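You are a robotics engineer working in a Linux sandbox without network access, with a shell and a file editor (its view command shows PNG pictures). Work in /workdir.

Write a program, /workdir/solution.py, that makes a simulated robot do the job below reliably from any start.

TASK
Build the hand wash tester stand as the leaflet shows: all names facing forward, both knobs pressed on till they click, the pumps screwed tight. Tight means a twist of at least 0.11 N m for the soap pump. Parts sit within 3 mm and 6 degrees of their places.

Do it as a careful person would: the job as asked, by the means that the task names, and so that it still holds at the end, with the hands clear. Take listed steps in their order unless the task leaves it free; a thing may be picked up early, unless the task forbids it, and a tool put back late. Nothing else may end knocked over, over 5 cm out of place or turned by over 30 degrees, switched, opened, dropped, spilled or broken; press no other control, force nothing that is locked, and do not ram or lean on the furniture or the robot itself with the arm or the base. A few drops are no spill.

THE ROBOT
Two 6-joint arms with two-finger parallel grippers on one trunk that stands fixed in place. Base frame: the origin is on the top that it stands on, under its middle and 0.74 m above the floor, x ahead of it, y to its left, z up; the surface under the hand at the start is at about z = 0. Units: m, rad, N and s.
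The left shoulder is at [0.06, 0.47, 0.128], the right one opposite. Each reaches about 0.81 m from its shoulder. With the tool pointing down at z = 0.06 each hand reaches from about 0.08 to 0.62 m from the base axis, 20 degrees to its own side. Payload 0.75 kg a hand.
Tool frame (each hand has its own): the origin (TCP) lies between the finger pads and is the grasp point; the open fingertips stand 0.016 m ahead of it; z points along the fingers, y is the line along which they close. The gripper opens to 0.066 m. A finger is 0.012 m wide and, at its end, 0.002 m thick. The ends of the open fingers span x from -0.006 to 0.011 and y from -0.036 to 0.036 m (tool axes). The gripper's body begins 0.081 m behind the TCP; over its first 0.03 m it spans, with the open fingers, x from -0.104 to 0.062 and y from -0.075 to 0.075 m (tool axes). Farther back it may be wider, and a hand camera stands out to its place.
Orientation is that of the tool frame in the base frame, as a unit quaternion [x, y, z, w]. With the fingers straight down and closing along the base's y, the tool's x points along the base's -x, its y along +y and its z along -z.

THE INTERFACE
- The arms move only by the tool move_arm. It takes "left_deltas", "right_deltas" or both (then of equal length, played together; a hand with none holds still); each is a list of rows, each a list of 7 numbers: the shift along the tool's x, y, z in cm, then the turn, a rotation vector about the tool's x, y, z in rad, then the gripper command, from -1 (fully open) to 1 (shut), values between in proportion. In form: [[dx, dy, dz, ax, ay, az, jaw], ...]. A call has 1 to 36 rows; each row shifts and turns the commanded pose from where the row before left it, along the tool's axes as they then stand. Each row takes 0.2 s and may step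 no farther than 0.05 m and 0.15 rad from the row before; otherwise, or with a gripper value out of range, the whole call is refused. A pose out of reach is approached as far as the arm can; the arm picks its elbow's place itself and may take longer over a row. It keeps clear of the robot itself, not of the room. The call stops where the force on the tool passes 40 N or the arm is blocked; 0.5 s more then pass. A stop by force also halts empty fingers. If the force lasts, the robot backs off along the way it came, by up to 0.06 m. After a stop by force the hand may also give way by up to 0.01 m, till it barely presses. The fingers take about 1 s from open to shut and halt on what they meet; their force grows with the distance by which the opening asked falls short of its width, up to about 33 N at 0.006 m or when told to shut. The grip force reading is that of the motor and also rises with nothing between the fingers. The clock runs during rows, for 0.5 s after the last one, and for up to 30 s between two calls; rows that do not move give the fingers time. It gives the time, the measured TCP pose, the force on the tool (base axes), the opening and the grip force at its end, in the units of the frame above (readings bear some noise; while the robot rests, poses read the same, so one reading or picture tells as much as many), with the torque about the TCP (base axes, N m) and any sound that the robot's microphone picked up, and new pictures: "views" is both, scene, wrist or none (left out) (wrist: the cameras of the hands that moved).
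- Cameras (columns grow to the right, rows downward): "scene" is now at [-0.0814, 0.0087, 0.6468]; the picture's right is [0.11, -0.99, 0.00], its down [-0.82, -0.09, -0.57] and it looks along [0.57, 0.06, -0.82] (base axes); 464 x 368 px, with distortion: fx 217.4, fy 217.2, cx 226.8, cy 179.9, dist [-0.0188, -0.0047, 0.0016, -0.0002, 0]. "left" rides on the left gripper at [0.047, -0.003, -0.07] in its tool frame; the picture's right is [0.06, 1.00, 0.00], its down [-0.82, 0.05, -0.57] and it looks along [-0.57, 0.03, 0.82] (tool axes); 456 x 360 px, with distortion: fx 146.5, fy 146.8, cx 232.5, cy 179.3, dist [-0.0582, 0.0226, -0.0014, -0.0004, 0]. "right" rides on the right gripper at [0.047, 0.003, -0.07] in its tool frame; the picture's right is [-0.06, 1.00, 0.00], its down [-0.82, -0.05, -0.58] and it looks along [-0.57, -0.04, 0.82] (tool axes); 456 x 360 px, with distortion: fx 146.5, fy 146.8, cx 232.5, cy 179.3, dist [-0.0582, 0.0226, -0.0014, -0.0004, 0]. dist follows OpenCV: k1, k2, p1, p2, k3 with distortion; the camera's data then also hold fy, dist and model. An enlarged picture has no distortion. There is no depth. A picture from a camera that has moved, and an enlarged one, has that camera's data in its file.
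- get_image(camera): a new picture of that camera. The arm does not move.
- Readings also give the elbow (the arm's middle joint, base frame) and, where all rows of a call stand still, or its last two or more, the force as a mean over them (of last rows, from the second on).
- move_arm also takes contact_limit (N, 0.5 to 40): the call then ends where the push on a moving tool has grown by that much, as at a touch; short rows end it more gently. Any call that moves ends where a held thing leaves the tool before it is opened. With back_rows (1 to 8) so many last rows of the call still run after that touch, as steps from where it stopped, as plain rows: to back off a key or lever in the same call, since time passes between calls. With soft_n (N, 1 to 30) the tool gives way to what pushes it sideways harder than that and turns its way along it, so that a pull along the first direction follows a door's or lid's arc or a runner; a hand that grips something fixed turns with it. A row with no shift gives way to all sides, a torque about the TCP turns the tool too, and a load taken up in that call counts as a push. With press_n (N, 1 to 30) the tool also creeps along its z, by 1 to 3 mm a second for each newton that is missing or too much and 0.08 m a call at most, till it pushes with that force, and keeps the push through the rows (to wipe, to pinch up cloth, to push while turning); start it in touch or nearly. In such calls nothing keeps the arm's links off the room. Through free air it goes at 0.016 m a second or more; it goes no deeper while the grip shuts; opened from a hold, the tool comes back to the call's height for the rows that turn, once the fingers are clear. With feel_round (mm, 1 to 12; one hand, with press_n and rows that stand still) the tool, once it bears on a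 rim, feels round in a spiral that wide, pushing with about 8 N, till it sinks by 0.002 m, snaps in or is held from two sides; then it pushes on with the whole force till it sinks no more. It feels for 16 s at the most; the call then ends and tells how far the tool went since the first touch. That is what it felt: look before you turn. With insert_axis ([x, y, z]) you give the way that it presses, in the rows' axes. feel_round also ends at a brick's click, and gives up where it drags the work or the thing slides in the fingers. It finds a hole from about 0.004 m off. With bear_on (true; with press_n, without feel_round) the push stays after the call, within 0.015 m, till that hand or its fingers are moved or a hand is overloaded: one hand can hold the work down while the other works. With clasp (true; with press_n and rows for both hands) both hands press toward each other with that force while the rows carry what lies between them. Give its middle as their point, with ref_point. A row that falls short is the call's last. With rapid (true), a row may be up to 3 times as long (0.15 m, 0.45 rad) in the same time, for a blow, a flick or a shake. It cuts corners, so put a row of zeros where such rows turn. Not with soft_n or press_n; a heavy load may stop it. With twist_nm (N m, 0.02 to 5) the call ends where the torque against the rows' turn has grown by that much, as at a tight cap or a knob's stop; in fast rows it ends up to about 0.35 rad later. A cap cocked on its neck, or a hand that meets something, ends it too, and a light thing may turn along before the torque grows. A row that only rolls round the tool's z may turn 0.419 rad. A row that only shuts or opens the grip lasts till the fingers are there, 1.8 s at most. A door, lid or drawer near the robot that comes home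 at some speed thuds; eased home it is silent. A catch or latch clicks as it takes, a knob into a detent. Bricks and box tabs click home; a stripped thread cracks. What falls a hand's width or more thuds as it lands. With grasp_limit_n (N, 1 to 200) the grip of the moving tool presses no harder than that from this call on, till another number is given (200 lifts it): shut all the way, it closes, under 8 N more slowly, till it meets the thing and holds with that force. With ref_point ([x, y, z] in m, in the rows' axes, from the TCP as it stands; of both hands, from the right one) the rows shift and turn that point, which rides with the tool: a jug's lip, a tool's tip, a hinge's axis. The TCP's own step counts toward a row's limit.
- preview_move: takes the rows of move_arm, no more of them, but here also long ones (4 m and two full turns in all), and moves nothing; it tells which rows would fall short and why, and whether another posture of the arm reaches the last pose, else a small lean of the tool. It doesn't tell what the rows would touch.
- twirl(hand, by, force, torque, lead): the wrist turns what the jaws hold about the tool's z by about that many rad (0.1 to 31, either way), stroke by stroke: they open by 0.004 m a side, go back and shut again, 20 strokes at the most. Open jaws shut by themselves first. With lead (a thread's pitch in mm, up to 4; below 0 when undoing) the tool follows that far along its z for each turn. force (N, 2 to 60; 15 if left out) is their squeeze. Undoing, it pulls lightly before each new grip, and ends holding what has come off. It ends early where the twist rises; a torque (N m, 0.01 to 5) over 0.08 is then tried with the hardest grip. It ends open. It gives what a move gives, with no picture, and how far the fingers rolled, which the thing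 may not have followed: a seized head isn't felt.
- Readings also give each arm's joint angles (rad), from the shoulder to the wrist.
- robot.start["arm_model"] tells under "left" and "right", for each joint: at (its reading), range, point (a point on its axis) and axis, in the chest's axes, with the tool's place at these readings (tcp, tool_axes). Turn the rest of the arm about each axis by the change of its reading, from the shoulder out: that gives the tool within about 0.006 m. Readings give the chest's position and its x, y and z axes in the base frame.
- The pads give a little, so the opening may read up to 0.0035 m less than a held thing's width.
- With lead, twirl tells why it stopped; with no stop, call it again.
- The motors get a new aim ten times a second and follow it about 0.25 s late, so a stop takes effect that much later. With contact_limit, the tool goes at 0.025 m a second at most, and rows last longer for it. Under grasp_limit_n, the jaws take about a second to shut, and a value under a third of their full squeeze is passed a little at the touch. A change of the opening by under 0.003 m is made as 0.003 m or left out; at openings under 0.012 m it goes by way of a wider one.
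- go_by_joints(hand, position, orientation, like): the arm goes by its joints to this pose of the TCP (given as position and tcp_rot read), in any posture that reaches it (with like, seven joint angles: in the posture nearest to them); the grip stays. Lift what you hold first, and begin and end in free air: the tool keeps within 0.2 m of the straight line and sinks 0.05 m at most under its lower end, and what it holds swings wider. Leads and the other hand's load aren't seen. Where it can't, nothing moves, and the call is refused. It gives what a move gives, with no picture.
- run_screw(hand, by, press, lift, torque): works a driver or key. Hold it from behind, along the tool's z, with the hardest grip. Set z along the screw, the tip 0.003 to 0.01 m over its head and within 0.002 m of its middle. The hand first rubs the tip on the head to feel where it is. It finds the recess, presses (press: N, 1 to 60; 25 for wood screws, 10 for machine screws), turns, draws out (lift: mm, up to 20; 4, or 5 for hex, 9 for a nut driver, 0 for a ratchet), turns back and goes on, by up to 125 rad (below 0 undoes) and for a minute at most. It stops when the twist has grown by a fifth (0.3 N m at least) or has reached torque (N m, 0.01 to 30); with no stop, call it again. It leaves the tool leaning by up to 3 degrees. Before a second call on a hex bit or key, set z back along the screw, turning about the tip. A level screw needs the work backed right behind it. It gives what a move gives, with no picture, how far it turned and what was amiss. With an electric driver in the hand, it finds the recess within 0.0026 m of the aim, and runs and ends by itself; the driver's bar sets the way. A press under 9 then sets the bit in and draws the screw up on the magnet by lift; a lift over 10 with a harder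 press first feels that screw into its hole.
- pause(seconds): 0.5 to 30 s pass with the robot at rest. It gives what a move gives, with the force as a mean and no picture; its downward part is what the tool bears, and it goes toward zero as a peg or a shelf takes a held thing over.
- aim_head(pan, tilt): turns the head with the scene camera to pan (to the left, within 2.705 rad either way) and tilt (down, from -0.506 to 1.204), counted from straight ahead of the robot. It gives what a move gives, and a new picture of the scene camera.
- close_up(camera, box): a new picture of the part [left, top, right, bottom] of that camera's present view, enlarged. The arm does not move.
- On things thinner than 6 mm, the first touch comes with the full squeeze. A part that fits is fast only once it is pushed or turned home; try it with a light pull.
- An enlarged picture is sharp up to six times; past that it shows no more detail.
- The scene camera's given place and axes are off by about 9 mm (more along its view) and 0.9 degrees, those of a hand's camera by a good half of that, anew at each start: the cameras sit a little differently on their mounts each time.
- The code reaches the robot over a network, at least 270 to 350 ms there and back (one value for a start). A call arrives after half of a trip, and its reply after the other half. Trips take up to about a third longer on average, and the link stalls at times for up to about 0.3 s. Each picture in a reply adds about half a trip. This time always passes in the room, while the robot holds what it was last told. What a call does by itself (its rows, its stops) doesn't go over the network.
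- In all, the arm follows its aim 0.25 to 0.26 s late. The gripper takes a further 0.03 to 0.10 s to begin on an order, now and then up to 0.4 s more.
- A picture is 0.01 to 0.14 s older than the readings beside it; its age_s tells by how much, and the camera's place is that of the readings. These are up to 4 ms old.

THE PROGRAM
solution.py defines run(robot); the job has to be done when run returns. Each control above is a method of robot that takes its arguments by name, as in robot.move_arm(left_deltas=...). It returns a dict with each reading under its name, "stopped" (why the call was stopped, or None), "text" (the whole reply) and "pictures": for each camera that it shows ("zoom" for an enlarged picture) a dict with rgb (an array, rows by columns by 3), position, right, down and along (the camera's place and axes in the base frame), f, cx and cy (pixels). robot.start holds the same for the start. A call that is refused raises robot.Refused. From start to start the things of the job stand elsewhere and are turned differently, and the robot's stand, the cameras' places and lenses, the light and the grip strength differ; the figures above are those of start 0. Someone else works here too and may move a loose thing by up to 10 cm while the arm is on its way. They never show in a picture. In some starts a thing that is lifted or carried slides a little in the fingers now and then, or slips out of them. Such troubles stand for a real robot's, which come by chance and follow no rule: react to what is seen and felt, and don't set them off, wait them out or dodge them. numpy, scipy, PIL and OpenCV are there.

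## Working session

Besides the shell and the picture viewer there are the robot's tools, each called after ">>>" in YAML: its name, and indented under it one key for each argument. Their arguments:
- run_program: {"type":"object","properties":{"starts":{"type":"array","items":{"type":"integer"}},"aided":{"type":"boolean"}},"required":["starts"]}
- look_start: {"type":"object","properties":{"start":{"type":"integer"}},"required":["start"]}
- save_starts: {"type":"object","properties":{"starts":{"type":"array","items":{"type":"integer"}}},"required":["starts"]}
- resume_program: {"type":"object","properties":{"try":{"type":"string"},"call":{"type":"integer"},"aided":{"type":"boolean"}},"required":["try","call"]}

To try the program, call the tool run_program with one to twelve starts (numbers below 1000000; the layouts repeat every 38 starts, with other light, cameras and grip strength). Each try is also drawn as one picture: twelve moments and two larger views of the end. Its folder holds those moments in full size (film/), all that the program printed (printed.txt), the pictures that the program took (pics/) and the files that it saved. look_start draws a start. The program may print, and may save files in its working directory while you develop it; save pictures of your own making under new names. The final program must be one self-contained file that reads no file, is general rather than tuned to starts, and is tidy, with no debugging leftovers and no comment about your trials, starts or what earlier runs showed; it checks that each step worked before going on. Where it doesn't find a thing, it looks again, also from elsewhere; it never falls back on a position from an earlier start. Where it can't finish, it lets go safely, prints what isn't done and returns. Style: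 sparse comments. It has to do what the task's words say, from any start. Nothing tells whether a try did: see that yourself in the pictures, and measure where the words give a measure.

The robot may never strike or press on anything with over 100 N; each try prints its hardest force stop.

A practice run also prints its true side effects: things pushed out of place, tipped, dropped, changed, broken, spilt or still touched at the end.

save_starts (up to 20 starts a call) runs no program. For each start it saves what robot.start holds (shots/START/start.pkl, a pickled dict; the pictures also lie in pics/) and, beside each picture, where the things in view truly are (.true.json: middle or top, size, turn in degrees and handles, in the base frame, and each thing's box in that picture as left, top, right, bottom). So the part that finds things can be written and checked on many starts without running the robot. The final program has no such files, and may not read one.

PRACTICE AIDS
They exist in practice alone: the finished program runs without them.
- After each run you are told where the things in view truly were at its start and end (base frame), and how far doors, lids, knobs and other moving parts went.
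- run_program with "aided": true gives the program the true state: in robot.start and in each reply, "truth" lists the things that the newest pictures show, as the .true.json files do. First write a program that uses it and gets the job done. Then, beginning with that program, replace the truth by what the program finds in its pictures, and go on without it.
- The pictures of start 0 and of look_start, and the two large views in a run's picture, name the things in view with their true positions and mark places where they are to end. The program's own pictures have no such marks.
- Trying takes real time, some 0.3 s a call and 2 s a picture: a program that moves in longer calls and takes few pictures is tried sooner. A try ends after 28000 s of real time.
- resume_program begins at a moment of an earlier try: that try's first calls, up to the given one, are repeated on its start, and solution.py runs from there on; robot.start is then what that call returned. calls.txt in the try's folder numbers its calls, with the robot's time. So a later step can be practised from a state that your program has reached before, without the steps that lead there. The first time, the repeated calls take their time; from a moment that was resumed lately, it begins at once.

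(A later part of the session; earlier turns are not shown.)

```bash
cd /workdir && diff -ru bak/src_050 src
```

```text
diff -ru bak/src_050/30_arm.py src/30_arm.py
--- bak/src_050/30_arm.py	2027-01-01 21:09:14.102247402 +0000
+++ src/30_arm.py	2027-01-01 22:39:52.347851917 +0000
@@ -6,7 +6,7 @@
 FRICTION = np.array([6.3, 11, 8.5, 2, 2.5, 6.5]) * 1e-3
 YIELD = np.array([4.5, 4, 4, 10, 9, 15]) * 1e-3
 OPEN = 0.066
-PADS = 0.003 * X
+PADS, TIPS = 0.003 * X, 0.004 * X + 0.016 * Z
 
 
 def beads(a, b, r0, r1, n):
diff -ru bak/src_050/60_search.py src/60_search.py
--- bak/src_050/60_search.py	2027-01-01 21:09:14.102349522 +0000
+++ src/60_search.py	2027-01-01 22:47:55.793526332 +0000
@@ -54,8 +54,7 @@
         places += [(rest, centre, radius, 0.08 * (k == 0) if usual else -0.04) for centre in table_grid(2 * radius)
                    if usual or thing.tone in COLOURS or norm(centre - thing.lost_at) < 0.1 + radius]
     if thing.dropped and kind is not PUMP:
-        seats = [other.seat for other in room.all(kind)] if kind.sides else free_seats(room, thing)[::24]
-        places += [(shift(pose[2, 3] * Z), levelled(room.base.pose @ pose)[:3, 3], 0.003, 0.3) for pose in seats]
+        places += [(shift(pose[2, 3] * Z), levelled(pose)[:3, 3], 0.003, 0.3) for pose in seats_of(room, thing)]
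     if kind is PUMP and holder.pose is not None:
         places += [(shift(HOLDER_TOP * MM * Z), carry(levelled(holder.pose), (x, y, 0)), 0.025, 0.3)
                    for x, y in itertools.product((-0.052, 0, 0.052), repeat=2)]
@@ -100,6 +99,19 @@
     return carry(pose, np.vstack([(s.centre + s.corners[::len(s.corners) // 8]) / 2 for s in kind.shape.solids]))
 
 
+def seats_of(room, thing):
+    """The places on the base that a thing may have fallen into."""
+    seats = [other.seat for other in room.all(thing.kind)] if thing.kind.sides else free_seats(room, thing)[::24]
+    return room.base.pose @ np.array(seats)
+
+
+def sunk(room, thing):
+    """Whether the thing would reach into the base where that has no room for it."""
+    inner = carry(inv(room.base.pose), lumps(thing.kind, thing.pose))
+    beside = norm(carry(seats_of(room, thing), thing.kind.middle) - thing.middle, axis=1).min()
+    return BASE.shape.solids[0].gap(inner).min() < -0.002 and beside > 0.005
+
+
 def sight_of(room, thing, view, slack):
     """Fits a resting thing that may be `slack` mm off. The sight's `quality` tells how well it fits."""
     kind, pose = thing.kind, thing.settled()
@@ -193,7 +205,11 @@
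             continue
         if thing.dropped and trial.corners[:, 2].min() < 0.005:
             trial.pose = surfaced(room, thing, pose, eye)
-            trial.tumbled |= (trial.pose - pose)[2, 3] > 0.005
+            lift = (trial.pose - pose)[2, 3]
+            if not trial.tumbled and abs(lift - BASE_TOP * MM) < 0.006:
+                trial.rest = shift(BASE_TOP * MM * Z) @ rest
+            else:
+                trial.tumbled |= lift > 0.005
         trial.crooked = trial.tumbled or kind is PUMP and rest[2, 2] > 0.9
         if hidden(lumps(kind, trial.pose), eye, others).mean() < 0.7:
             tried.append(inner)
@@ -206,7 +222,8 @@
     for score, trial, view in trials(room, thing, views):
         sight = sight_of(room, trial, view, thing.kind.grain)
         trial.pose = sight.thing.pose
-        fits.append((sight.quality + score * (0.3 if thing.dropped else 1) - trial.oddness, trial, sight))
+        if trial.tumbled or not (thing.dropped and sunk(room, trial)):
+            fits.append((sight.quality + score * (0.3 if thing.dropped else 1) - trial.oddness, trial, sight))
     fits = [(trial, sight) for _, trial, sight in sorted(fits, key=lambda f: -f[0]) if sight.quality > 0.45 + trial.oddness]
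     note("spot", thing.name, [(round(float(s.quality), 2), int(t.tumbled)) for t, s in fits[:3]])
     for trial, _ in fits[:2]:
diff -ru bak/src_050/70_plan.py src/70_plan.py
--- bak/src_050/70_plan.py	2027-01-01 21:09:14.102370142 +0000
+++ src/70_plan.py	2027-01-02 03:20:10.939196891 +0000
@@ -102,6 +102,17 @@
     return poses[free & (carry(rest, thing.shape.corners)[:, 2].min() > -0.004)]
 
 
+def releases(kind, lying):
+    """Pairs of attitudes: one that a thing is let go in, and the one it then settles in.
+
+    Over the table the hand can't lean far enough to turn a tile fully over an edge, so its weight does the rest.
+    """
+    rests = {tuple((rest @ face)[2, :3].round(3)): kind.resting(rest @ face)
+             for rest in kind.rests[:1 + lying] for face in kind.faces}
+    return [(kind.resting(rest @ spin(X, way * DEG * (10 if abs(rest[2, 2]) > 0.9 else 40))), rest)
+            for rest in rests.values() for way in ((0, -1, 1) if kind is TILE else (0,))]
+
+
 def plan_detour(room, thing, takes, goals):
     """Where to set a thing down so that it can be taken anew and brought to its place: (arm, grasp, pose)."""
     kind, spots, options = thing.kind, free_spots(room, thing), []
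@@ -109,26 +120,53 @@
     if toppled and spots:  # it has to stand up first
         goals = shift(spots[0]) @ spin(Z, circle(12))
     wants = firm(kind, feasible(room, thing, goals))
-    rests = kind.rests[:1 if kind in (BOTTLE, PUMP) and not toppled else 2]
-    rests = {tuple((rest @ face)[2, :3].round(3)): kind.resting(rest @ face) for rest in rests for face in kind.faces}
-    for spot in spots:
-        for rest in rests.values():
-            poses = staging_poses(room, thing, spot, rest)
+    tops = kind.faces[thing.evidence > thing.evidence.max() - 1, :3, 2]
+    whims = np.random.default_rng(thing.detours).normal(0, thing.detours > 2, len(spots))  # to break out of a loop
+    for spot, whim in zip(spots, whims):
+        for release, rest in releases(kind, toppled or kind not in (BOTTLE, PUMP)):
+            poses = staging_poses(room, thing, spot, release)
             there = best_carry(room, thing, takes, poses) if len(poses) else []
             if any(arm for _, arm, _ in there):
-                upright = (10 if toppled else 2) * rest[2, :3] @ goals[0, 2, :3]
-                options += [(merit + max(onward[0], -30) + upright, arm, grasp, pose) for (merit, arm, grasp), onward, pose
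-                            in zip(there, best_carry(room, thing, wants, poses), poses) if arm]
+                upright = (10 if toppled else 5 if kind is TILE else 2) * max(tops @ rest[2, :3])
+                worth = whim + upright - 3 * (not np.allclose(release, rest))
+                options += [(merit + max(onward[0], -30) + worth, arm, grasp, pose) for (merit, arm, grasp), onward, pose
+                            in zip(there, best_carry(room, thing, wants, poses @ inv(release) @ rest), poses) if arm]
         if sum(option[0] > -7 for option in options) > 8:
             break
     if not options:
-        if thing.pose is not None and thing.failures % 3 == 2:  # it may not lie the way it seemed to
-            thing.lose(thing.middle)
         raise Failed(f"no hand can move the {thing.name}")
     note("detour", max(o[0] for o in options), len(options))
     return max(options, key=lambda option: option[0])[1:]
 
 
+def plan_drag(room, thing):
+    """How to drag a thing to where it is easier to take: (arm, pose of the shut fingers on its top, shift)."""
+    kind, pose, rng = thing.kind, thing.pose, np.random.default_rng(thing.failures)
+    centre = {PUMP: kind.holds[0], BAR: kind.middle + POCKET_X[1] * MM * X}.get(kind, kind.middle)  # collar, hole
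+    line = carry(pose, centre) + np.outer(np.arange(50) * MM, Z)
+    top = line[np.min([solid.gap(carry(inv(pose), line)) for solid in kind.shape.solids], 0) < 0][-1]
+    leans = rng.normal(0, 0.3, (200, 3)) * [1, 1, 0]
+    tools = frame(turn(leans), top) @ spin(Z, circle(200)) @ spin(Y, np.pi) @ shift(-TIPS)
+    core = kind.balls[norm(kind.balls[:, :3] - centre, axis=1) < 0.06]  # its far ends can swing aside
+    downhill = max([*pose.T[:3, :3], *-pose.T[:3, :3]], key=lambda axis: axis[2])
+    grasps, options = usable(thing, kind.grasps), []
+    for length, direction in itertools.product((0.025, 0.04), spin(Z, circle(16))[:, :3, 0]):
+        steps = shift(np.outer(np.linspace(0, length, 6), direction))
+        gaps = clearance(place_balls(steps @ pose, core), room.obstacles(thing, *room.all(BAR_REST)), 0.01, floor=False)
+        if gaps.min() < min(gaps[0], 0) - 1.5 * MM:
+            continue
+        ease = max(merits(room, arm, thing, steps[4:5] @ pose, grasps).max() for arm in room.arms)
+        worth = np.clip(ease, -10, -6) + 4 * downhill @ direction + 50 * (gaps[-1] - length) + rng.normal(0, 0.3)
+        for arm in room.arms:
+            q = arm.solve(np.concatenate([[tools @ shift(-0.045 * Z)], steps[:, None] @ tools]))
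+            gap = clearance(arm.balls(q, 0), room.obstacles(thing), 0.012).min(0)
+            free = np.flatnonzero((gap > 0.002) & (arm.leeway(q).min(0) > 0.1) & (np.ptp(q, axis=0).max(1) < 0.7))
+            options += [(worth + 200 * gap[k] - 3 * norm(leans[k]), arm, tools[k], length * direction) for k in free]
+    if not options:
+        raise Failed(f"no hand can drag the {thing.name} free")
+    return max(options, key=lambda option: option[0])[1:]
+
+
 def free_seats(room, thing):
     """The poses on the base that the thing may end in."""
     kind = thing.kind
diff -ru bak/src_050/80_handling.py src/80_handling.py
--- bak/src_050/80_handling.py	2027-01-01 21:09:14.102386422 +0000
+++ src/80_handling.py	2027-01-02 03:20:10.940756221 +0000
@@ -210,11 +210,40 @@
     arm.glide(shift(-0.0095 * Z) @ near, start=near, step=0.003)
     let_go(arm, kind.standoff)
     arm.grip(OPEN)
-    thing.pose, thing.rest = pose, kind.resting(pose)
+    thing.pose, thing.rest = pose, max((rest for _, rest in releases(kind, True)), key=lambda rest: rest[2, :3] @ pose[2, :3])
     if not measure(room, thing, arm.shoot(thing.corners, 25), 5):
         raise Lost(thing)
 
 
+def drag(room, thing):
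+    """Presses the fingertips lightly on a thing that no hand can take, and draws it away from its neighbours."""
+    arm, tool, way = plan_drag(room, thing)
+    note("drag", thing.name, arm.name, way / MM, tool[:3, 2])
+    arm.jaw = 0.002
+    visit(room, arm, tool @ shift(-0.045 * Z))
+    reach_in(arm, tool, 0.002, 0.035)
+    for share in (0, 1, 1):  # press first; the soft arm then lags behind
+        left = share * (way + (tool - arm.pose)[:3, 3] * [1, 1, 0])
+        arm.send(shift(np.linspace(0, left, 10)) @ arm.aim, press_n=5, insert_axis=(-arm.pose[2, :3]).tolist())
+        note("  drag", offset(tool, arm.pose, tool[:3, 3]) / U6)
+    arm.take_over()
+    note("dragged", offset(tool, arm.pose, tool[:3, 3]) / U6)
+    arm.glide(shift(0.01 * Z) @ arm.pose, shift(0.01 * Z) @ arm.pose @ shift(-0.04 * Z))
+
+
+def plan_take(room, thing):
+    """The arm and the grasp. A thing that goes on resisting is dragged free, if it lies low, and looked for anew."""
+    try:
+        return plan(room, thing, feasible(room, thing, thing.pose[None]))[:2]
+    except Failed:
+        if thing.failures > 1:
+            with suppress(Failed):
+                if thing.dropped and np.ptp(thing.corners[:, 2]) < 0.07:
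+                    drag(room, thing)
+            thing.lose(thing.middle)
+        raise
+
+
 def bring(room, thing):
     """Moves a thing to its seat, or else to a place from where that can be done."""
     fresh = not room.bearer
@@ -223,7 +252,7 @@
             raise Failed(f"the {thing.name} is nowhere to be seen")
         read_faces(room, thing)
         thing.pose = thing.pose @ turn_to_front(thing)
-        arm, grasp, _, _ = plan(room, thing, feasible(room, thing, thing.pose[None]))
+        arm, grasp = plan_take(room, thing)
         note("take", thing.name, arm.name, thing.middle, (thing.pose @ inv(grasp))[:3, 2])
         take(room, arm, thing, grasp)
     arm = room.bearer
```

```bash
cd /workdir && cat src/70_plan.py src/80_handling.py
```

```text
# ---------------------------------------------------------------- choosing grasps

WIDE, NARROW = 0.014, 0.008  # how much wider than a thing the fingers open
PAST_NOZZLE = 0.024  # a pump that is let go may swing round, and its nozzle must not catch on a finger


def way_out(kind, pose):
    """The lift that frees a thing from where it rests."""
    return pose[:3, 2] * kind.hover if pose[2, 2] > 0.9 else 0.04 * Z


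def usable(thing, grasps):
    """The grasps in which the hand touches the thing with its pads alone."""
    solids, good = [(solid, np.eye(4)) for solid in thing.shape.solids], np.zeros(len(grasps), bool)
    for width in np.unique(thing.kind.widths[thing.kind.widths < OPEN]):
        chosen = thing.kind.width(grasps) == width
        hands = inv(grasps[chosen]) @ shift(np.outer([0, -0.01, -0.025], Z))[:, None]
        good[chosen] = clearance(place_balls(hands, hand_balls(width + 0.004)), solids, 0.002, floor=False).min(0) > 0
    return grasps[good]


def merits(room, arm, thing, poses, grasps, slack=NARROW):
    """How good each grasp is for taking or leaving the thing at each pose; -inf where it can't be done."""
    kind = thing.kind
    grace = (len(grasps) == 1) + min(thing.failures / 4, 1.5)  # for a grasp that is chosen already, or hard to find
    least_gap, least_leeway = 0.001 - 0.002 * grace, 0.06 - 0.05 * min(grace, 1.2)
    tools = poses[:, None] @ inv(grasps)
    merit = np.full(tools.shape[:2], -np.inf)
    level = np.abs(tools[..., 2, 1]) < (0.2 if kind.sides and not thing.crooked else 0.55)
    for width in np.unique(kind.widths):
        chosen = level & (tools[..., 2, 2] < -0.1) & (kind.width(grasps) == width)
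        if not chosen.any():
            continue
        _, first, copies = np.unique(tools[chosen].round(4).reshape(-1, 16) + 0.0, True, True, axis=0)
        tool, lift = tools[chosen][first], way_out(kind, poses[0])
        q = arm.solve(np.array([tool @ shift(-f * kind.standoff * Z) for f in (0, 0.25, 0.55, 1)]
                               + [shift(f * lift) @ tool for f in (0.5, 1)]))
        leeway = np.minimum(arm.leeway(q).min(0), 0.9 - np.abs(q - q[0]).max((0, 2)))
        gap, reached = np.full(len(tool), -1.0), leeway > least_leeway
        if reached.any():
            balls = arm.balls(q[:, reached], width + slack) * [1, 1, 1, 1.15]
            gap[reached] = clearance(balls, room.obstacles(thing), 0.012).min(0)
        worth = (np.log(np.maximum(gap, 3e-4) / 0.012) + 0.5 * np.log(np.clip(leeway, 1e-3, 0.35) / 0.35)
                 - 0.7 * between(tool[:, :3, 2], -Z) ** 2 - 3 * np.abs(tool[:, 2, 1]) - 0.1 * np.abs(q[0, :, 3])
                 - 0.3 * (tool @ arm.mount)[:, 2, 2] - 0.5 * (width < 0.015) + 1000 * np.minimum(gap, 0))
        merit[chosen] = np.where(gap > least_gap, worth, -np.inf)[copies.ravel()]
    hold = kind.hold(grasps)
    held = (grasps @ shift(kind.holds[hold]))[:, :3, 3]
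    if kind is PUMP:  # its tube should be in view
        merit -= 4 * np.maximum(0.7 - between(grasps[:, :3, 2], arm.mount[:3, 3] - held), 0)
    return merit - 300 * (held[:, 2] - kind.depth) - 2.5 * (hold > 0)


def widest(room, arm, thing, pose, grasp, most):
    """The most slack that the fingers have room for in a grasp, or 0."""
    return max((slack for slack in np.linspace(NARROW, most, 4)
                if merits(room, arm, thing, pose[None], grasp[None], slack) > -np.inf), default=0)


def best_carry(room, thing, takes, poses):
    """For each pose the best way to bring the thing there: (merit, arm, grasp)."""
    best = [(-np.inf, None, None)] * len(poses)
    for arm, (grasps, taking) in takes.items():
        if len(grasps):
            total = merits(room, arm, thing, poses, grasps) + taking
            best = [max(old, (row.max(), arm, grasps[row.argmax()]), key=lambda way: way[0])
                    for old, row in zip(best, total)]
    return best


def feasible(room, thing, poses):
    """For each arm the grasps that work at any of the poses, and their merits. Failures shuffle their order."""
    grasps, ways, rng = usable(thing, thing.kind.grasps), {}, np.random.default_rng(thing.failures)
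    for arm in room.arms:
        merit = merits(room, arm, thing, poses, grasps).max(0) + rng.normal(0, 0.2 * max(thing.failures - 1, 0), len(grasps))
        ways[arm] = grasps[merit > -np.inf], merit[merit > -np.inf]
    return ways


def firm(kind, ways):
    """Only the grasps that serve to put a thing in its place."""
    return {arm: [column[(kind.hold(way[0]) == 0) & (np.abs(way[0][:, 1, 2]) < 0.7)] for column in way]
            for arm, way in ways.items()}


def free_spots(room, thing):
    """Places to set a thing down, those first that both arms reach well."""
    points, radius = table_grid(0.02), min(thing.kind.radius, 0.055)
    balls = np.append(points + 0.02 * Z, np.full((len(points), 1), 0.7 * radius if thing.kind is BOTTLE else radius), 1)
    gaps = clearance(balls[:, None], room.obstacles(thing), floor=False)
    reach = np.max([norm(points - arm.shoulder, axis=1) for arm in room.arms], 0)
    spots = []
    for k in np.argsort(np.maximum(reach, 0.55) - 3 * gaps):
        if gaps[k] > 0.015 and points[k, 0] > 0.09 and all(norm(points[k] - other) > 0.05 for other in spots):
            spots.append(points[k])
    return spots[:20]


def staging_poses(room, thing, spot, rest):
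    poses = shift(spot) @ spin(Z, circle(12)) @ rest
    free = clearance(place_balls(poses, thing.kind.balls), room.obstacles(thing), floor=False) > 0.004
    return poses[free & (carry(rest, thing.shape.corners)[:, 2].min() > -0.004)]


def releases(kind, lying):
    """Pairs of attitudes: one that a thing is let go in, and the one it then settles in.

    Over the table the hand can't lean far enough to turn a tile fully over an edge, so its weight does the rest.
    """
    rests = {tuple((rest @ face)[2, :3].round(3)): kind.resting(rest @ face)
             for rest in kind.rests[:1 + lying] for face in kind.faces}
    return [(kind.resting(rest @ spin(X, way * DEG * (10 if abs(rest[2, 2]) > 0.9 else 40))), rest)
            for rest in rests.values() for way in ((0, -1, 1) if kind is TILE else (0,))]


def plan_detour(room, thing, takes, goals):
    """Where to set a thing down so that it can be taken anew and brought to its place: (arm, grasp, pose)."""
    kind, spots, options = thing.kind, free_spots(room, thing), []
    toppled = kind is BOTTLE and thing.rest[2, 2] < 0.9
    if toppled and spots:  # it has to stand up first
        goals = shift(spots[0]) @ spin(Z, circle(12))
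    wants = firm(kind, feasible(room, thing, goals))
    tops = kind.faces[thing.evidence > thing.evidence.max() - 1, :3, 2]
    whims = np.random.default_rng(thing.detours).normal(0, thing.detours > 2, len(spots))  # to break out of a loop
    for spot, whim in zip(spots, whims):
        for release, rest in releases(kind, toppled or kind not in (BOTTLE, PUMP)):
            poses = staging_poses(room, thing, spot, release)
            there = best_carry(room, thing, takes, poses) if len(poses) else []
            if any(arm for _, arm, _ in there):
                upright = (10 if toppled else 5 if kind is TILE else 2) * max(tops @ rest[2, :3])
                worth = whim + upright - 3 * (not np.allclose(release, rest))
                options += [(merit + max(onward[0], -30) + worth, arm, grasp, pose) for (merit, arm, grasp), onward, pose
                            in zip(there, best_carry(room, thing, wants, poses @ inv(release) @ rest), poses) if arm]
        if sum(option[0] > -7 for option in options) > 8:
            break
    if not options:
        raise Failed(f"no hand can move the {thing.name}")
    note("detour", max(o[0] for o in options), len(options))
    return max(options, key=lambda option: option[0])[1:]


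def plan_drag(room, thing):
    """How to drag a thing to where it is easier to take: (arm, pose of the shut fingers on its top, shift)."""
    kind, pose, rng = thing.kind, thing.pose, np.random.default_rng(thing.failures)
    centre = {PUMP: kind.holds[0], BAR: kind.middle + POCKET_X[1] * MM * X}.get(kind, kind.middle)  # collar, hole
    line = carry(pose, centre) + np.outer(np.arange(50) * MM, Z)
    top = line[np.min([solid.gap(carry(inv(pose), line)) for solid in kind.shape.solids], 0) < 0][-1]
    leans = rng.normal(0, 0.3, (200, 3)) * [1, 1, 0]
    tools = frame(turn(leans), top) @ spin(Z, circle(200)) @ spin(Y, np.pi) @ shift(-TIPS)
    core = kind.balls[norm(kind.balls[:, :3] - centre, axis=1) < 0.06]  # its far ends can swing aside
    downhill = max([*pose.T[:3, :3], *-pose.T[:3, :3]], key=lambda axis: axis[2])
    grasps, options = usable(thing, kind.grasps), []
    for length, direction in itertools.product((0.025, 0.04), spin(Z, circle(16))[:, :3, 0]):
        steps = shift(np.outer(np.linspace(0, length, 6), direction))
        gaps = clearance(place_balls(steps @ pose, core), room.obstacles(thing, *room.all(BAR_REST)), 0.01, floor=False)
        if gaps.min() < min(gaps[0], 0) - 1.5 * MM:
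            continue
        ease = max(merits(room, arm, thing, steps[4:5] @ pose, grasps).max() for arm in room.arms)
        worth = np.clip(ease, -10, -6) + 4 * downhill @ direction + 50 * (gaps[-1] - length) + rng.normal(0, 0.3)
        for arm in room.arms:
            q = arm.solve(np.concatenate([[tools @ shift(-0.045 * Z)], steps[:, None] @ tools]))
            gap = clearance(arm.balls(q, 0), room.obstacles(thing), 0.012).min(0)
            free = np.flatnonzero((gap > 0.002) & (arm.leeway(q).min(0) > 0.1) & (np.ptp(q, axis=0).max(1) < 0.7))
            options += [(worth + 200 * gap[k] - 3 * norm(leans[k]), arm, tools[k], length * direction) for k in free]
    if not options:
        raise Failed(f"no hand can drag the {thing.name} free")
    return max(options, key=lambda option: option[0])[1:]


def free_seats(room, thing):
    """The poses on the base that the thing may end in."""
    kind = thing.kind
    if kind.sides:
        return thing.seat @ (kind.faces if kind is BAR else inv(kind.faces[[np.argmax(thing.evidence)]]))
    taken = [other.seat[0, 3] for other in room.all(kind) if other.placed]
    xs = [x for x in (POST_X if kind is KNOB else POCKET_X) if not np.isclose(x * MM, taken).any()]
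    height = THREAD_TOP if kind is PUMP else BAR_Z + BAR_THICKNESS
    return np.concatenate([seat(x, ROW_Y, height) @ spin(Z, circle(24)) for x in xs])


def plan(room, thing, takes, direct=True):
    """The next carry: (arm, grasp, seat, None), or (arm, grasp, None, a pose on the table) if it needs a new grasp."""
    seats = free_seats(room, thing)
    goals = room.base.pose @ seats
    carries = best_carry(room, thing, firm(thing.kind, takes), goals)
    ways = [(merit + 15 * norm(goal[:3, 3] - arm.shoulder) * (thing.kind is PUMP), arm, grasp, seat, None)
            for (merit, arm, grasp), goal, seat in zip(carries, goals, seats) if arm]
    if ways and direct and thing.front_known:
        return max(ways, key=lambda way: way[0])[1:]
    arm, grasp, pose = plan_detour(room, thing, takes, goals)
    return arm, grasp, None, pose


# ---------------------------------------------------------------- taking and placing

def refit(room, thing, view, pose, spreads, axes=np.eye(3)):
    """Fits a thing that most likely is at `pose`. The farther off a fit lies, the better it has to be."""
    kind, pivot = thing.kind, carry(pose, thing.kind.holds[0])

    def sight(spread, tone):
        return Sight(view, kind.shape, tone, Guess(pose, spread, pivot, axes), screens=room.screens(thing))

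    def unmoved(tone):
        result = sight(np.minimum(spreads[0], (1, 1, 1, 0.3, 0.3, 0.3)), tone)
        fit([result], (1.5, 1, 0.8))
        return result

    still = unmoved(thing.tone)
    if still.coloured and 0.3 < still.share < 0.8:  # in deep shade its edges show no colour
        still = max(still, unmoved("metal"), key=lambda option: option.share)
    old_edges = still.pixels(np.vstack([still.points, kind.shape.ridges]))
    for spread, tries in zip(spreads, (1,) if still.share > 0.8 else (16,) if still.share > 0.42 else (16, 150)):
        moved = fit_from_many(sight(spread, thing.tone), tries)
        change = offset(pose, moved.thing.pose, pivot) / np.repeat([0.004, 8 * DEG], 3)
        margin = 0.45 if kind is KNOB else min(0.12 + 0.04 * change @ change, 0.3)
        new_edges = np.sum(norm(moved.pixels(moved.points)[moved.good, None] - old_edges, axis=2).min(1) > 2.5)
        support = new_edges if kind is TILE else moved.count
        needed = still.outline.sum() / 2 if kind is PUMP else 0  # seen end on, a pump would fit any circle
        if moved.share > max(still.share + margin, 0.6 if kind is PUMP else 0.68) and support > max(needed, 10):
            return moved
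    return still


def check_hold(arm):
    if arm.opening < arm.held.kind.width(arm.grasp) - 0.008:
        thing, arm.held = arm.held, None
        thing.lose(arm.pose[:3, 3])
        raise Failed(f"the {thing.name} slipped out of the fingers")


def see_held(room, arm, view):
    """Updates how the held thing sits in the fingers. Returns what it hides."""
    check_hold(arm)
    thing, spreads = arm.held, [(4, 0.6, 4, 1.5, 8, 1.5), (7, 0.6, 7, 1.5, 22, 1.5)]
    sight = refit(room, thing, view, view.tool @ arm.grasp, spreads, view.tool[:3, :3])
    note("held", thing.name, sight.share, sight.count, offset(arm.grasp, inv(view.tool) @ sight.thing.pose, carry(arm.grasp, thing.kind.holds[0])) / U6, show=[sight])
    thing.quality = sight.share
    if sight.share > 0.55:
        arm.grasp = inv(view.tool) @ sight.thing.pose
    return [(solid, view.tool @ arm.grasp) for solid in thing.shape.solids]


def reach_in(arm, tool, opening, distance):
    """Moves the fingers along their own line to a pose."""
    near = tool @ shift(-0.008 * Z)
    arm.jaw = opening
    arm.glide(tool @ shift(-distance * Z), near, step=0.008, dwell=2, contact_limit=18)
    arm.learn(near)
    arm.glide(tool, start=near, step=0.003)
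    note("at grasp", offset(tool, arm.pose, tool[:3, 3]) / U6)


def take(room, arm, thing, grasp):
    kind, width = thing.kind, thing.kind.width(grasp)
    arm.jaw = OPEN
    visit(room, arm, thing.pose @ inv(grasp) @ shift(-kind.standoff * Z))
    if not measure(room, thing, arm.shoot(thing.corners, 25), 6):
        raise Lost(thing)
    slack = widest(room, arm, thing, thing.pose, grasp, WIDE)
    if not slack or not len(usable(thing, grasp[None])):
        raise Failed(f"the {thing.name} needs another grasp")
    tool = thing.pose @ inv(grasp)
    reach_in(arm, tool, width + slack, 0.85 * kind.standoff)
    arm.grip(0, grasp_limit_n=200)
    note("gripped", thing.name, arm.opening * 1000, arm.reading("gripper_force"))
    if not -0.005 < arm.opening - width < 0.003:
        raise Failed(f"the fingers missed the {thing.name}")
    slid = carry(inv(arm.pose) @ thing.pose - grasp, kind.holds[kind.hold(grasp)])
    arm.held, arm.grasp, arm.origin = thing, shift(slid * [1, 0, 1]) @ grasp, shift(way_out(kind, thing.pose)) @ tool
    thing.pose, thing.crooked, thing.tumbled = None, False, False
    arm.glide(arm.origin, step=0.008)
    see_held(room, arm, arm.shoot())


def let_go(arm, distance, slack=0):
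    thing, arm.held = arm.held, None
    if thing:
        thing.pose = arm.pose @ arm.grasp
    arm.grip(arm.opening + max(slack, NARROW) + MM)
    arm.glide(arm.pose @ shift(-distance * Z), step=0.01)


def look_at_stand(room, arm):
    view = arm.shoot()
    if not see_base(room, view, see_held(room, arm, view) if arm.held else ()):
        raise Lost(room.base)


def check_seat(room, arm, thing):
    """Looks closely whether a thing sits in its place."""
    sight = refit(room, thing, arm.shoot(thing.corners, 15), thing.pose, [(2, 2, 4, 5, 5, 3), (3, 3, 6, 12, 12, 5)])
    error = offset(thing.pose, sight.thing.pose, thing.middle)
    note("seated", thing.name, sight.share, sight.cover, error / U6, show=[sight])
    if sight.count < 0.5 * (sight.outline.sum() - 15):
        raise Lost(thing)
    if norm(error[:2]) > 0.004 or error[2] > 0.0028 or norm(error[3:]) > 5.5 * DEG:
        thing.pose, thing.placed, thing.done, thing.crooked = sight.thing.pose, False, False, True
        raise Failed(f"the {thing.name} sits badly")


def inspect(room, base):
    """A last look at the tiles, which nothing locks in their slots."""
    target, front = (base.pose @ seat(0, SLOT_Y, BASE_TOP))[:3, 3], unit(Z - base.pose[:3, 1])
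    arm, pose = best_viewpoint(room, target, (0.2, 0.27), lambda eyes: 3 * unit(eyes - target) @ front, base.failures)
    arm.jaw = OPEN
    visit(room, arm, pose)
    if not see_base(room, arm.shoot(base.corners)):
        raise Lost(base)
    for tile in room.all(TILE):
        check_seat(room, arm, tile)
    base.done = True


def push_till_click(arm, clicks):
    """Pushes straight down, harder and harder, till more than so many clicks have been heard."""
    start = arm.pose
    with suppress(Failed):
        for force in (7, 12, 17, 22, 26, 30, 33, 34):
            if arm.link.clicks == clicks and (start - arm.pose)[2, 3] < 0.01:
                arm.lean(force * Z)
                note("lean", arm.reading("contact_force"), (arm.pose - start)[:3, 3] / MM)
    arm.take_over()
    return arm.link.clicks > clicks


def feel_in(arm, place, start, width):
    """Lowers the held thing from just over its place and feels it in. True if it gets there."""
    kind, home = arm.held.kind, place @ inv(arm.grasp)

    def miss():
        return offset(home, arm.pose, place[:3, 3])

    inward = 0.001 * unit((arm.shoulder - home[:3, 3]) * [1, 1, 0])  # a push sends the soft arm outward
    arm.glide(*[shift(inward + (kind.entry + h) * Z) @ home for h in (0.007, -0.006)], start=start, step=0.003)
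    note("before", miss() / U6)
    on_rim = miss()[2] > kind.entry - 0.004
    if on_rim:
        arm.press(10, feel_round=width)
    cocked = on_rim and kind is PUMP and miss()[2] > 0.0005
    if cocked:
        note("cocked", miss() / U6)
        arm.glide(home, step=0.002)
    if cocked or not on_rim or kind.sides and miss()[2] > 0.003:
        arm.press(10, 2 * DEG * bool(kind.sides) * np.sin(np.arange(1, 13) * np.pi / 3), arm.pose[2, :3])
    note("felt", miss() / U6, arm.opening * 1000)
    check_hold(arm)
    above, beside = (0.003, 0.011) if kind is PUMP else (0.0055, 0.0075)
    return miss()[2] < above and norm(miss()[:2]) < beside


def insert(room, arm, seat):
    """Lines the held thing up over its seat by the hand's camera and puts it in."""
    thing, kind, clicks = arm.held, arm.held.kind, room.link.clicks

    def tool_at(height):
        return room.base.pose @ seat @ shift(height * Z) @ inv(arm.grasp)

    def look():
        """Returns how far beside its seat the thing points."""
        look_at_stand(room, arm)
        change = np.abs(offset(planned, tool_at(0), planned[:3, 3]))
        if thing.quality < 0.38 or np.any(change > np.repeat([0.01, 6 * DEG], 3)):
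            raise Failed(f"the {thing.name} has slid in the fingers")
        return norm(offset(tool_at(0), arm.pose, carry(room.base.pose @ seat, kind.shape.corners[:, 2].min() * Z))[:2])

    def go_to(*heights):
        arm.glide(*map(tool_at, heights), step=0.006, dwell=2)
        arm.learn(tool_at(heights[-1]))

    planned = tool_at(0)
    visit(room, arm, tool_at(kind.hover))
    for attempt in range(3):
        for _ in range(4):
            if look() < 0.0035 or kind is not PUMP:  # a pump's tube enters from up here
                break
            go_to(kind.hover + 0.008, kind.hover)
        top = tool_at(kind.entry + 0.012)
        go_to(0.95 * kind.hover, kind.entry + 0.012)
        if look() < 0.009 and (arm.pose - top)[2, 3] < 0.011 and feel_in(arm, room.base.pose @ seat, top, 6 + attempt):
            thing.done = kind is KNOB and push_till_click(arm, clicks)
            thing.seat, thing.placed = seat, True
            slack = widest(room, arm, thing, room.base.pose @ seat, arm.grasp, PAST_NOZZLE) if kind is PUMP else 0
            let_go(arm, kind.standoff, slack)
            arm.grip(OPEN)
            room.put_base(room.base.pose)
            if kind.sides:
                look_at_stand(room, arm)
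                check_seat(room, arm, thing)
            return
        arm.glide(shift(0.6 * kind.entry * Z) @ arm.pose, tool_at(kind.hover), step=0.006)
    if kind is KNOB and thing.dropped:  # upside down it looks much the same
        arm.grasp = arm.grasp @ shift(2 * kind.middle) @ spin(Y, np.pi)
    raise Failed(f"the {thing.name} won't go in")


def set_down(room, arm, pose):
    thing, kind = arm.held, arm.held.kind
    visit(room, arm, shift(0.035 * Z) @ pose @ inv(arm.grasp))
    see_held(room, arm, arm.shoot())
    near = shift(0.008 * Z) @ pose @ inv(arm.grasp)
    arm.glide(near, step=0.006, dwell=2)
    arm.learn(near)
    arm.glide(shift(-0.0095 * Z) @ near, start=near, step=0.003)
    let_go(arm, kind.standoff)
    arm.grip(OPEN)
    thing.pose, thing.rest = pose, max((rest for _, rest in releases(kind, True)), key=lambda rest: rest[2, :3] @ pose[2, :3])
    if not measure(room, thing, arm.shoot(thing.corners, 25), 5):
        raise Lost(thing)


def drag(room, thing):
    """Presses the fingertips lightly on a thing that no hand can take, and draws it away from its neighbours."""
    arm, tool, way = plan_drag(room, thing)
    note("drag", thing.name, arm.name, way / MM, tool[:3, 2])
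    arm.jaw = 0.002
    visit(room, arm, tool @ shift(-0.045 * Z))
    reach_in(arm, tool, 0.002, 0.035)
    for share in (0, 1, 1):  # press first; the soft arm then lags behind
        left = share * (way + (tool - arm.pose)[:3, 3] * [1, 1, 0])
        arm.send(shift(np.linspace(0, left, 10)) @ arm.aim, press_n=5, insert_axis=(-arm.pose[2, :3]).tolist())
        note("  drag", offset(tool, arm.pose, tool[:3, 3]) / U6)
    arm.take_over()
    note("dragged", offset(tool, arm.pose, tool[:3, 3]) / U6)
    arm.glide(shift(0.01 * Z) @ arm.pose, shift(0.01 * Z) @ arm.pose @ shift(-0.04 * Z))


def plan_take(room, thing):
    """The arm and the grasp. A thing that goes on resisting is dragged free, if it lies low, and looked for anew."""
    try:
        return plan(room, thing, feasible(room, thing, thing.pose[None]))[:2]
    except Failed:
        if thing.failures > 1:
            with suppress(Failed):
                if thing.dropped and np.ptp(thing.corners[:, 2]) < 0.07:
                    drag(room, thing)
            thing.lose(thing.middle)
        raise


def bring(room, thing):
    """Moves a thing to its seat, or else to a place from where that can be done."""
    fresh = not room.bearer
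    if fresh:
        if thing.pose is None:
            raise Failed(f"the {thing.name} is nowhere to be seen")
        read_faces(room, thing)
        thing.pose = thing.pose @ turn_to_front(thing)
        arm, grasp = plan_take(room, thing)
        note("take", thing.name, arm.name, thing.middle, (thing.pose @ inv(grasp))[:3, 2])
        take(room, arm, thing, grasp)
    arm = room.bearer
    arm.grasp = arm.grasp @ turn_to_front(thing)  # the look before the grasp may have shown more
    _, _, seat, pose = plan(room, thing, {arm: (arm.grasp[None], np.zeros(1))}, fresh or thing.failures % 2)
    if seat is None:
        note("stage", pose[:3, 3])
        thing.detours += 1
        set_down(room, arm, pose)
    else:
        note("insert", seat[0, 3], (room.base.pose @ seat @ inv(arm.grasp))[:3, 2])
        insert(room, arm, seat)


def check_name(room, thing):
    """Reads once more, on the stand, which way a name faces."""
    thing.evidence = np.where(thing.kind.faces[:, 2, 2] > 0, 0.3 * thing.evidence, -10)
    measure(room, thing, room.head.shoot(thing.corners, 4), 1)
    note("name", thing.name, thing.evidence)
    thing.evidence = np.minimum(thing.evidence, thing.evidence[0] + 0.9)  # only a close look can prove it wrong
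    read_faces(room, thing)
    note("name after", thing.name, thing.evidence)
    room.put_base(room.base.pose)
    if thing.evidence.max() > thing.evidence[0] + 1:
        thing.placed, thing.crooked = False, True
        raise Failed(f"the name on the {thing.name} doesn't face forward")
    thing.done = True


def from_above(room, arm, thing, height, angles, opening):
    """Upright poses of the pads' middle over a thing on the stand, and their joint angles; only the free ones."""
    tools = shift(thing.pose[:3, 3] + height * Z) @ spin(Z, angles) @ spin(Y, np.pi) @ shift(-PADS)
    q = arm.solve(tools)
    free = (arm.leeway(q - arm.zero) > 0.02) & (clearance(arm.balls(q, opening), room.obstacles(thing)) > 0)
    return tools[free], q[free]


def nearest_arm(room, thing, height, opening):
    for arm in sorted(room.arms, key=lambda arm: norm(arm.shoulder - thing.middle)):
        if len(from_above(room, arm, thing, height, circle(12), opening)[0]):
            return arm
    raise Failed(f"no hand reaches over the {thing.name}")


def press_home(room, knob):
    """Pushes a knob that hasn't clicked with the fingertips."""
    arm, clicks = nearest_arm(room, knob, 0.034, 0.006), room.link.clicks
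    tools, q = from_above(room, arm, knob, 0.034, circle(12), 0.006)
    tool, before, arm.jaw = tools[np.argmin(np.abs(q[:, 5]))], knob.middle, 0.006
    visit(room, arm, shift(0.05 * Z) @ tool)
    look_at_stand(room, arm)
    reach_in(arm, shift(knob.middle - before) @ tool, 0.006, 0.04)
    knob.done = push_till_click(arm, clicks)
    arm.glide(shift(0.05 * Z) @ tool)
    if not knob.done:
        knob.placed, knob.crooked = not knob.failures % 2, True
        raise Failed("the knob didn't click")
```

```bash
cd /workdir && cat src/90_job.py src/85_screwing.py src/00_head.py
```

```text
# ---------------------------------------------------------------- the job

def get_ready(room):
    room.park()
    room.head.wide = View(room.link.call("aim_head", pan=0, tilt=1.0)["pictures"]["scene"])
    find_base(room)
    if not calibrate(room, room.base):
        raise Failed("the hands' pictures of the base don't agree")
    find_leaflet(room)
    room.ready = True


def count_knobs(room):
    """After a pop either knob may be loose, till as many clicks stand as there are knobs on."""
    knobs = [knob for knob in room.all(KNOB) if knob.placed]
    if room.link.clicks != sum(knob.done for knob in knobs):
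        for knob in knobs:
            knob.done = room.link.clicks >= len(knobs)


def next_thing(room):
    """In the leaflet's order; within a step, far places first, and things that gave trouble last."""
    for kind in PARTS + (BASE,):
        things = [thing for thing in room.all(kind) if not thing.done]
        if things:
            def rank(thing):
                far = carry(room.base.pose, thing.seat[:3, 3])[1] if kind.name_zone and room.base.pose is not None else 0
                return thing.failures + thing.detours - 7 * (thing.placed or thing.lost_at is not None), far
            return room.bearer.held if room.bearer else min(things, key=rank)


def work_on(room, thing):
    if room.bearer:
        check_base(room)
        see_held(room, room.bearer, room.bearer.shoot())
    else:
        refresh(room, thing)
    checkpoint(room)  # note(
    if thing is room.base:
        inspect(room, thing)
    elif not thing.placed:
        bring(room, thing)
    elif thing.kind is BAR:
        thing.done = True
    else:
        {KNOB: press_home, PUMP: screw}.get(thing.kind, check_name)(room, thing)


def recover(room):
    """Frees the hands after a failed step. A thing that is still held stays in the hand."""
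    for arm in room.arms:
        arm.bias = np.zeros(6)
        with suppress(Failed):
            arm.take_over()
            if arm.held:
                arm.grip(0)
                check_hold(arm)
        for _ in range(4 if arm.held else 2):
            with suppress(Failed):
                if arm.pose[2, 3] < 0.2:
                    if not arm.held and arm.jaw < arm.opening - 0.002:
                        arm.grip(arm.opening + (PAST_NOZZLE if on_collar(arm) else NARROW))
                    arm.glide(shift(0.025 * Z) @ arm.pose if arm.held else arm.pose @ shift(-0.03 * Z))


def leave(room):
    """Puts down what is still held and takes the hands away."""
    arm = room.bearer
    if arm:
        with suppress(Failed):
            visit(room, arm, arm.origin)
            arm.glide(shift(-way_out(arm.held.kind, arm.origin @ arm.grasp)) @ arm.origin, step=0.005, contact_limit=18)
        with suppress(Failed):
            let_go(arm, 0.06)
    for arm in room.arms:
        with suppress(Failed):
            room.park(arm)


def carry_out(room):
    while thing := next_thing(room) if room.ready else room.base:
        if max(thing.failures + thing.detours, room.base.failures) > 14:
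            return
        try:
            work_on(room, thing) if room.ready else get_ready(room)
        except (Failed, ValueError, cv2.error) as failure:  # a fit breaks down on a picture that shows too little
            print(f"{thing.name}: {failure}")
            note("FAILED", thing.name, str(failure))
            thing.failures += 1
            recover(room)
        count_knobs(room)


def run(robot):
    room = Room(robot)
    for arm in room.arms:
        arm.take_over()
    carry_out(room)
    leave(room)
    undone = [thing.name for thing in room.things if thing.kind in PARTS and not thing.done]
    print("The stand is built." if room.base.done else "Not done: " + ", ".join(undone + ["the last check"]))
    finale(room)  # note(
# ---------------------------------------------------------------- screwing pumps on

THREAD, PITCH, COLLAR, GAPE = 4 * np.pi, 0.004 / (2 * np.pi), 0.022, 0.048
SNUG, TIGHT = 0.16, 0.24  # N m; well over the 0.11 asked for, as the wrist's friction blurs the reading
OVERRUN, FORWARD = 2 * DEG, 5 * DEG  # a tight pump has gone a little past two turns; its nozzle may be this far off
ABOVE = shift(0.05 * Z)


def nozzle_angle(pump):
    """How far the nozzle of a pump on the stand is turned from the front, anticlockwise."""
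    return wrap(heading(pump.seat[:3, 0]) + (pump.nozzle or 0))


def advance(room, pump, angle, threaded):
    """Books a clockwise turn of a pump on the stand."""
    pump.wound = max(pump.wound + angle * threaded, 0)
    height = THREAD_TOP * MM - min(pump.wound, THREAD) * PITCH
    pump.seat = shift((*pump.seat[:2, 3], height)) @ spin(Z, nozzle_angle(pump) - angle)
    pump.pose, pump.nozzle = room.base.pose @ pump.seat, 0


def see_pump(room, arm, pump):
    """Looks down on a pump on its bottle: where its nozzle points, and whether it sits straight."""
    look_at_stand(room, arm)
    advance(room, pump, 0, False)
    view, screens = arm.shoot(carry(pump.pose, cage(26, 26, 0, 42, 0, 2)[:, :3])), room.screens(pump)
    spread, tries = ((1.5, 1.5, 3, 1, 1, 0), 16) if pump.wound > 5 else ((2.5, 2.5, 4, 8, 8, 0), 60)
    body = fit_from_many(Sight(view, PUMP.shape, "white", Guess(pump.pose, spread), screens=screens), tries)
    find_nozzle(pump, body)
    guess = Guess(body.thing.pose @ spin(Z, pump.nozzle or 0), (1, 1, 1, 1, 1, 8))
    whole = Sight(view, pump_shape(0), "white", guess, screens=screens)
    fit([whole], (2, 1.2, 0.8))
    error, pump.nozzle = offset(pump.pose, whole.thing.pose, pump.pose[:3, 3]), 0
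    note("pump", body.share, whole.share, error / U6, show=[whole])
    pump.crooked |= whole.share < 0.45 or between(whole.thing.pose[:3, 2], Z) > 6 * DEG
    if whole.share > 0.45 or not pump.wound:
        advance(room, pump, -error[5], pump.wound > 0)


def over_collar(room, arm, pump, aiming, way=1):
    """Where to grip the collar, beside the nozzle, and by how much the wrist has to roll to bring that to the front."""
    angles = heading(pump.pose[:3, 1]) + (pump.nozzle or 0) + np.add.outer([0, np.pi], np.linspace(-0.3, 0.3, 13)).ravel()
    tools, q = from_above(room, arm, pump, COLLAR, angles, GAPE)
    if not len(tools):
        raise Failed("no hand reaches over that pump")
    rolls = (nozzle_angle(pump) - OVERRUN) % (2 * np.pi) - np.array([0, 2 * np.pi])
    grips = [(max(wrist, 0.5 - wrist, abs(wrist + angle)) + 0.2 * abs(angle) if aiming else way * wrist, tool, angle)
             for tool, wrist in zip(tools, q[:, 5]) for angle in rolls]
    return min(grips, key=lambda grip: grip[0])[1:]


def on_collar(arm):
    return 0.026 < arm.opening < 0.033


def take_collar(room, arm, tool, force):
    room.travel(arm, ABOVE @ tool, 0.008)
    reach_in(arm, tool, GAPE, 0.045)
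    arm.grip(0, grasp_limit_n=force)
    note("collar", arm.opening * 1000, (arm.pose - tool)[:3, 3] / MM)
    if not on_collar(arm):
        raise Failed("the fingers missed the pump's collar")


def leave_collar(room, arm, pump):
    let_go(arm, 0.05, PAST_NOZZLE)
    arm.grip(OPEN)
    see_pump(room, arm, pump)


def stroke_left(arm):
    return JOINT_HIGH[5] - 0.02 + arm.zero[5] - arm.q[5]


def roll(room, arm, pump, angle, pace, twist):
    """Turns the gripped collar along its thread. True if that ends because the twist has grown by so much."""
    start = arm.q[5]
    angle = np.clip(angle, JOINT_LOW[5] + arm.zero[5] - start, stroke_left(arm))
    settling = [] if pump.wound else [0] * 5
    angles = settling + list(np.linspace(0, angle, int(abs(angle) / pace) + 4)[1:])
    reply = arm.press(3, angles, twist_nm=twist, ref_point=PADS.tolist())
    advance(room, pump, arm.q[5] - start, True)
    note("rolled", arm.q[5] - start, pump.wound, (carry(arm.pose, PADS) - pump.pose[:3, 3] - COLLAR * Z) / MM, arm.reading("torque")[2])
    if arm.opening < 0.026:
        raise Failed("the fingers came off the pump")
    return "torque" in (reply["stopped"] or "")


def reseat(room, arm, pump, angle):
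    """Takes the gripped pump off its thread, turns it clockwise by the angle and sets it on again."""
    start, place = arm.pose, pump.pose

    def tool_at(height, angle):
        return place @ shift(height * Z) @ spin(Z, -angle) @ inv(arm.grasp)

    arm.held, arm.grasp, pump.crooked = pump, inv(start) @ place, True
    arm.grasp[1, 3] = 0
    try:
        arm.glide(tool_at(0.007, 0), step=0.003)
        back = max(-0.5, JOINT_LOW[5] - 0.05 - arm.q[5])
        arm.glide(tool_at(0.009, back), start=tool_at(0.007, 0))
        note("pulled", (arm.pose - start)[2, 3] / MM, arm.reading("contact_force"))
        if (arm.pose - start)[2, 3] < 0.003:
            raise Failed("the pump doesn't come off its thread")
        top = tool_at(0.02, angle)
        arm.glide(*[tool_at(0.026, a) for a in np.linspace(back, angle, 7)], top, dwell=2)
        arm.learn(top)
        advance(room, pump, angle, False)
        pump.crooked = not feel_in(arm, pump.pose, top, 6)
    finally:
        arm.held = None


def wind(room, arm, pump):
    """One stroke with the collar gripped: fast while the thread runs free, slowly at its end. True if it is tight."""
    early = pump.wound < THREAD - 0.45 and roll(room, arm, pump, THREAD - 0.3 - pump.wound, 0.12, SNUG)
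    twist = SNUG if pump.wound < THREAD - 1 else TIGHT
    if twist == TIGHT:
        arm.grip(0, grasp_limit_n=200)
    start, stops = carry(arm.pose, PADS), 0
    while stops < 2:
        if stroke_left(arm) < 0.3 or norm((carry(arm.pose, PADS) - start)[:2]) > 0.003:  # slipping pads roll aside
            return False
        stops = stops + 1 if roll(room, arm, pump, np.clip(THREAD + 0.22 - pump.wound, 0.3, 0.55), 0.037, twist) else 0
    if early and pump.wound < 0.4 * THREAD:
        roll(room, arm, pump, -pump.wound, 0.08, 0.14)
        pump.wound, pump.crooked = 0, True
        raise Failed("the pump jams on its thread")
    return True


def unscrew(room, arm, pump):
    """Turns a tight pump back to the start of its thread, from where it can be set on anew."""
    pump.wound, pump.aimings, pump.crooked = THREAD, 0, True
    for _ in range(6):
        tight = pump.wound > THREAD - 0.3
        take_collar(room, arm, over_collar(room, arm, pump, False, -1)[0], 200 if tight else 20)
        if tight:
            roll(room, arm, pump, -0.4, 0.037, 3 * TIGHT)
        roll(room, arm, pump, 0.05 - pump.wound, 0.12, TIGHT)
        leave_collar(room, arm, pump)
        if pump.wound < 0.2:
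            pump.wound = 0
            return


def screw(room, pump):
    """Screws a pump tight, with a new grip for each stroke. It starts facing forward, so it mostly ends that way too."""
    arm = nearest_arm(room, pump, COLLAR, GAPE)
    arm.jaw = OPEN
    visit(room, arm, ABOVE @ over_collar(room, arm, pump, not pump.wound)[0])
    see_pump(room, arm, pump)
    for stroke in range(13):
        askew = pump.aimings < 4 and abs(nozzle_angle(pump) - OVERRUN) > (3 + pump.aimings ** 2) * DEG
        aiming = not pump.wound and (askew or pump.crooked and stroke < 3)
        note("stroke", nozzle_angle(pump) / DEG, pump.wound, aiming)
        tool, angle = over_collar(room, arm, pump, aiming)
        take_collar(room, arm, tool, 200 if aiming else 20)
        if aiming:
            pump.aimings += 1
            reseat(room, arm, pump, angle)
        tight = not aiming and wind(room, arm, pump)
        leave_collar(room, arm, pump)
        if tight:
            pump.tightenings += 1
            pump.done = abs(nozzle_angle(pump)) < FORWARD or pump.tightenings > 2
            note("tight", nozzle_angle(pump) / DEG, pump.tightenings)
            if not pump.done:
                unscrew(room, arm, pump)
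            return
    raise Failed("the pump doesn't get tight")


"""Builds the hand wash tester stand in the leaflet's order: bottles, tiles, bar, knobs, pumps.

Things are found by fitting their shapes to the edges in the pictures. The arms are first calibrated against the
base; then each part is taken, lined up by the hand's camera, felt into its place and checked.
"""
import itertools
from contextlib import suppress
from copy import copy
from functools import cached_property, lru_cache

import cv2
import numpy as np
from scipy import ndimage
from scipy.optimize import least_squares
from scipy.spatial import ConvexHull
from scipy.spatial.transform import Rotation

MM = 0.001
DEG = np.pi / 180
X, Y, Z = np.eye(3)
norm = np.linalg.norm
inv = np.linalg.inv


class Failed(Exception):
    """A step did not work out."""


class Lost(Failed):
    def __init__(self, thing):
        super().__init__(f"the {thing.name} isn't where it was")
        thing.lose(thing.middle)


# ---------------------------------------------------------------- geometry

def turn(rotvec):
    return Rotation.from_rotvec(np.reshape(rotvec, (-1, 3))).as_matrix().reshape(np.shape(rotvec) + (3,))


def rotvec(R):
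    return Rotation.from_matrix(R.reshape(-1, 3, 3)).as_rotvec().reshape(R.shape[:-1])


def frame(R=np.eye(3), p=(0, 0, 0)):
    R, p = np.asarray(R), np.asarray(p, float)
    M = np.zeros(np.broadcast_shapes(R.shape[:-2], p.shape[:-1]) + (4, 4))
    M[..., :3, :3], M[..., :3, 3], M[..., 3, 3] = R, p, 1
    return M


def shift(p):
    return frame(p=p)


def spin(axis, angle):
    return frame(turn(np.multiply.outer(angle, axis)))


def carry(M, points):
    return np.asarray(points) @ np.swapaxes(M[..., :3, :3], -1, -2) + (
        M[..., None, :3, 3] if np.ndim(points) > 1 else M[..., :3, 3])


def nudge(M, twist, pivot):
    """M shifted by twist[:3] and turned by twist[3:] about a point, in the outer axes."""
    R = turn(twist[..., 3:])
    return frame(R, twist[..., :3] + pivot - R @ pivot) @ M


def offset(A, B, pivot):
    """The twist that nudges A to B."""
    D = B @ inv(A)
    return np.concatenate([carry(D, pivot) - pivot, rotvec(D[..., :3, :3])], -1)


def unit(v):
    return v / np.maximum(norm(v, axis=-1, keepdims=True), 1e-12)


def wrap(angle):
    return (angle + np.pi) % (2 * np.pi) - np.pi


def heading(v):
    return np.arctan2(v[..., 1], v[..., 0])


def between(a, b):
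    return np.arccos(np.clip(np.sum(unit(a) * unit(b), -1), -1, 1))


def circle(n):
    return np.arange(n) * 2 * np.pi / n


def levelled(M):
    """The nearest pose that stands flat on the table."""
    return shift(M[:3, 3] * [1, 1, 0]) @ spin(Z, np.arctan2(M[1, 0] - M[0, 1], M[0, 0] + M[1, 1]))
```

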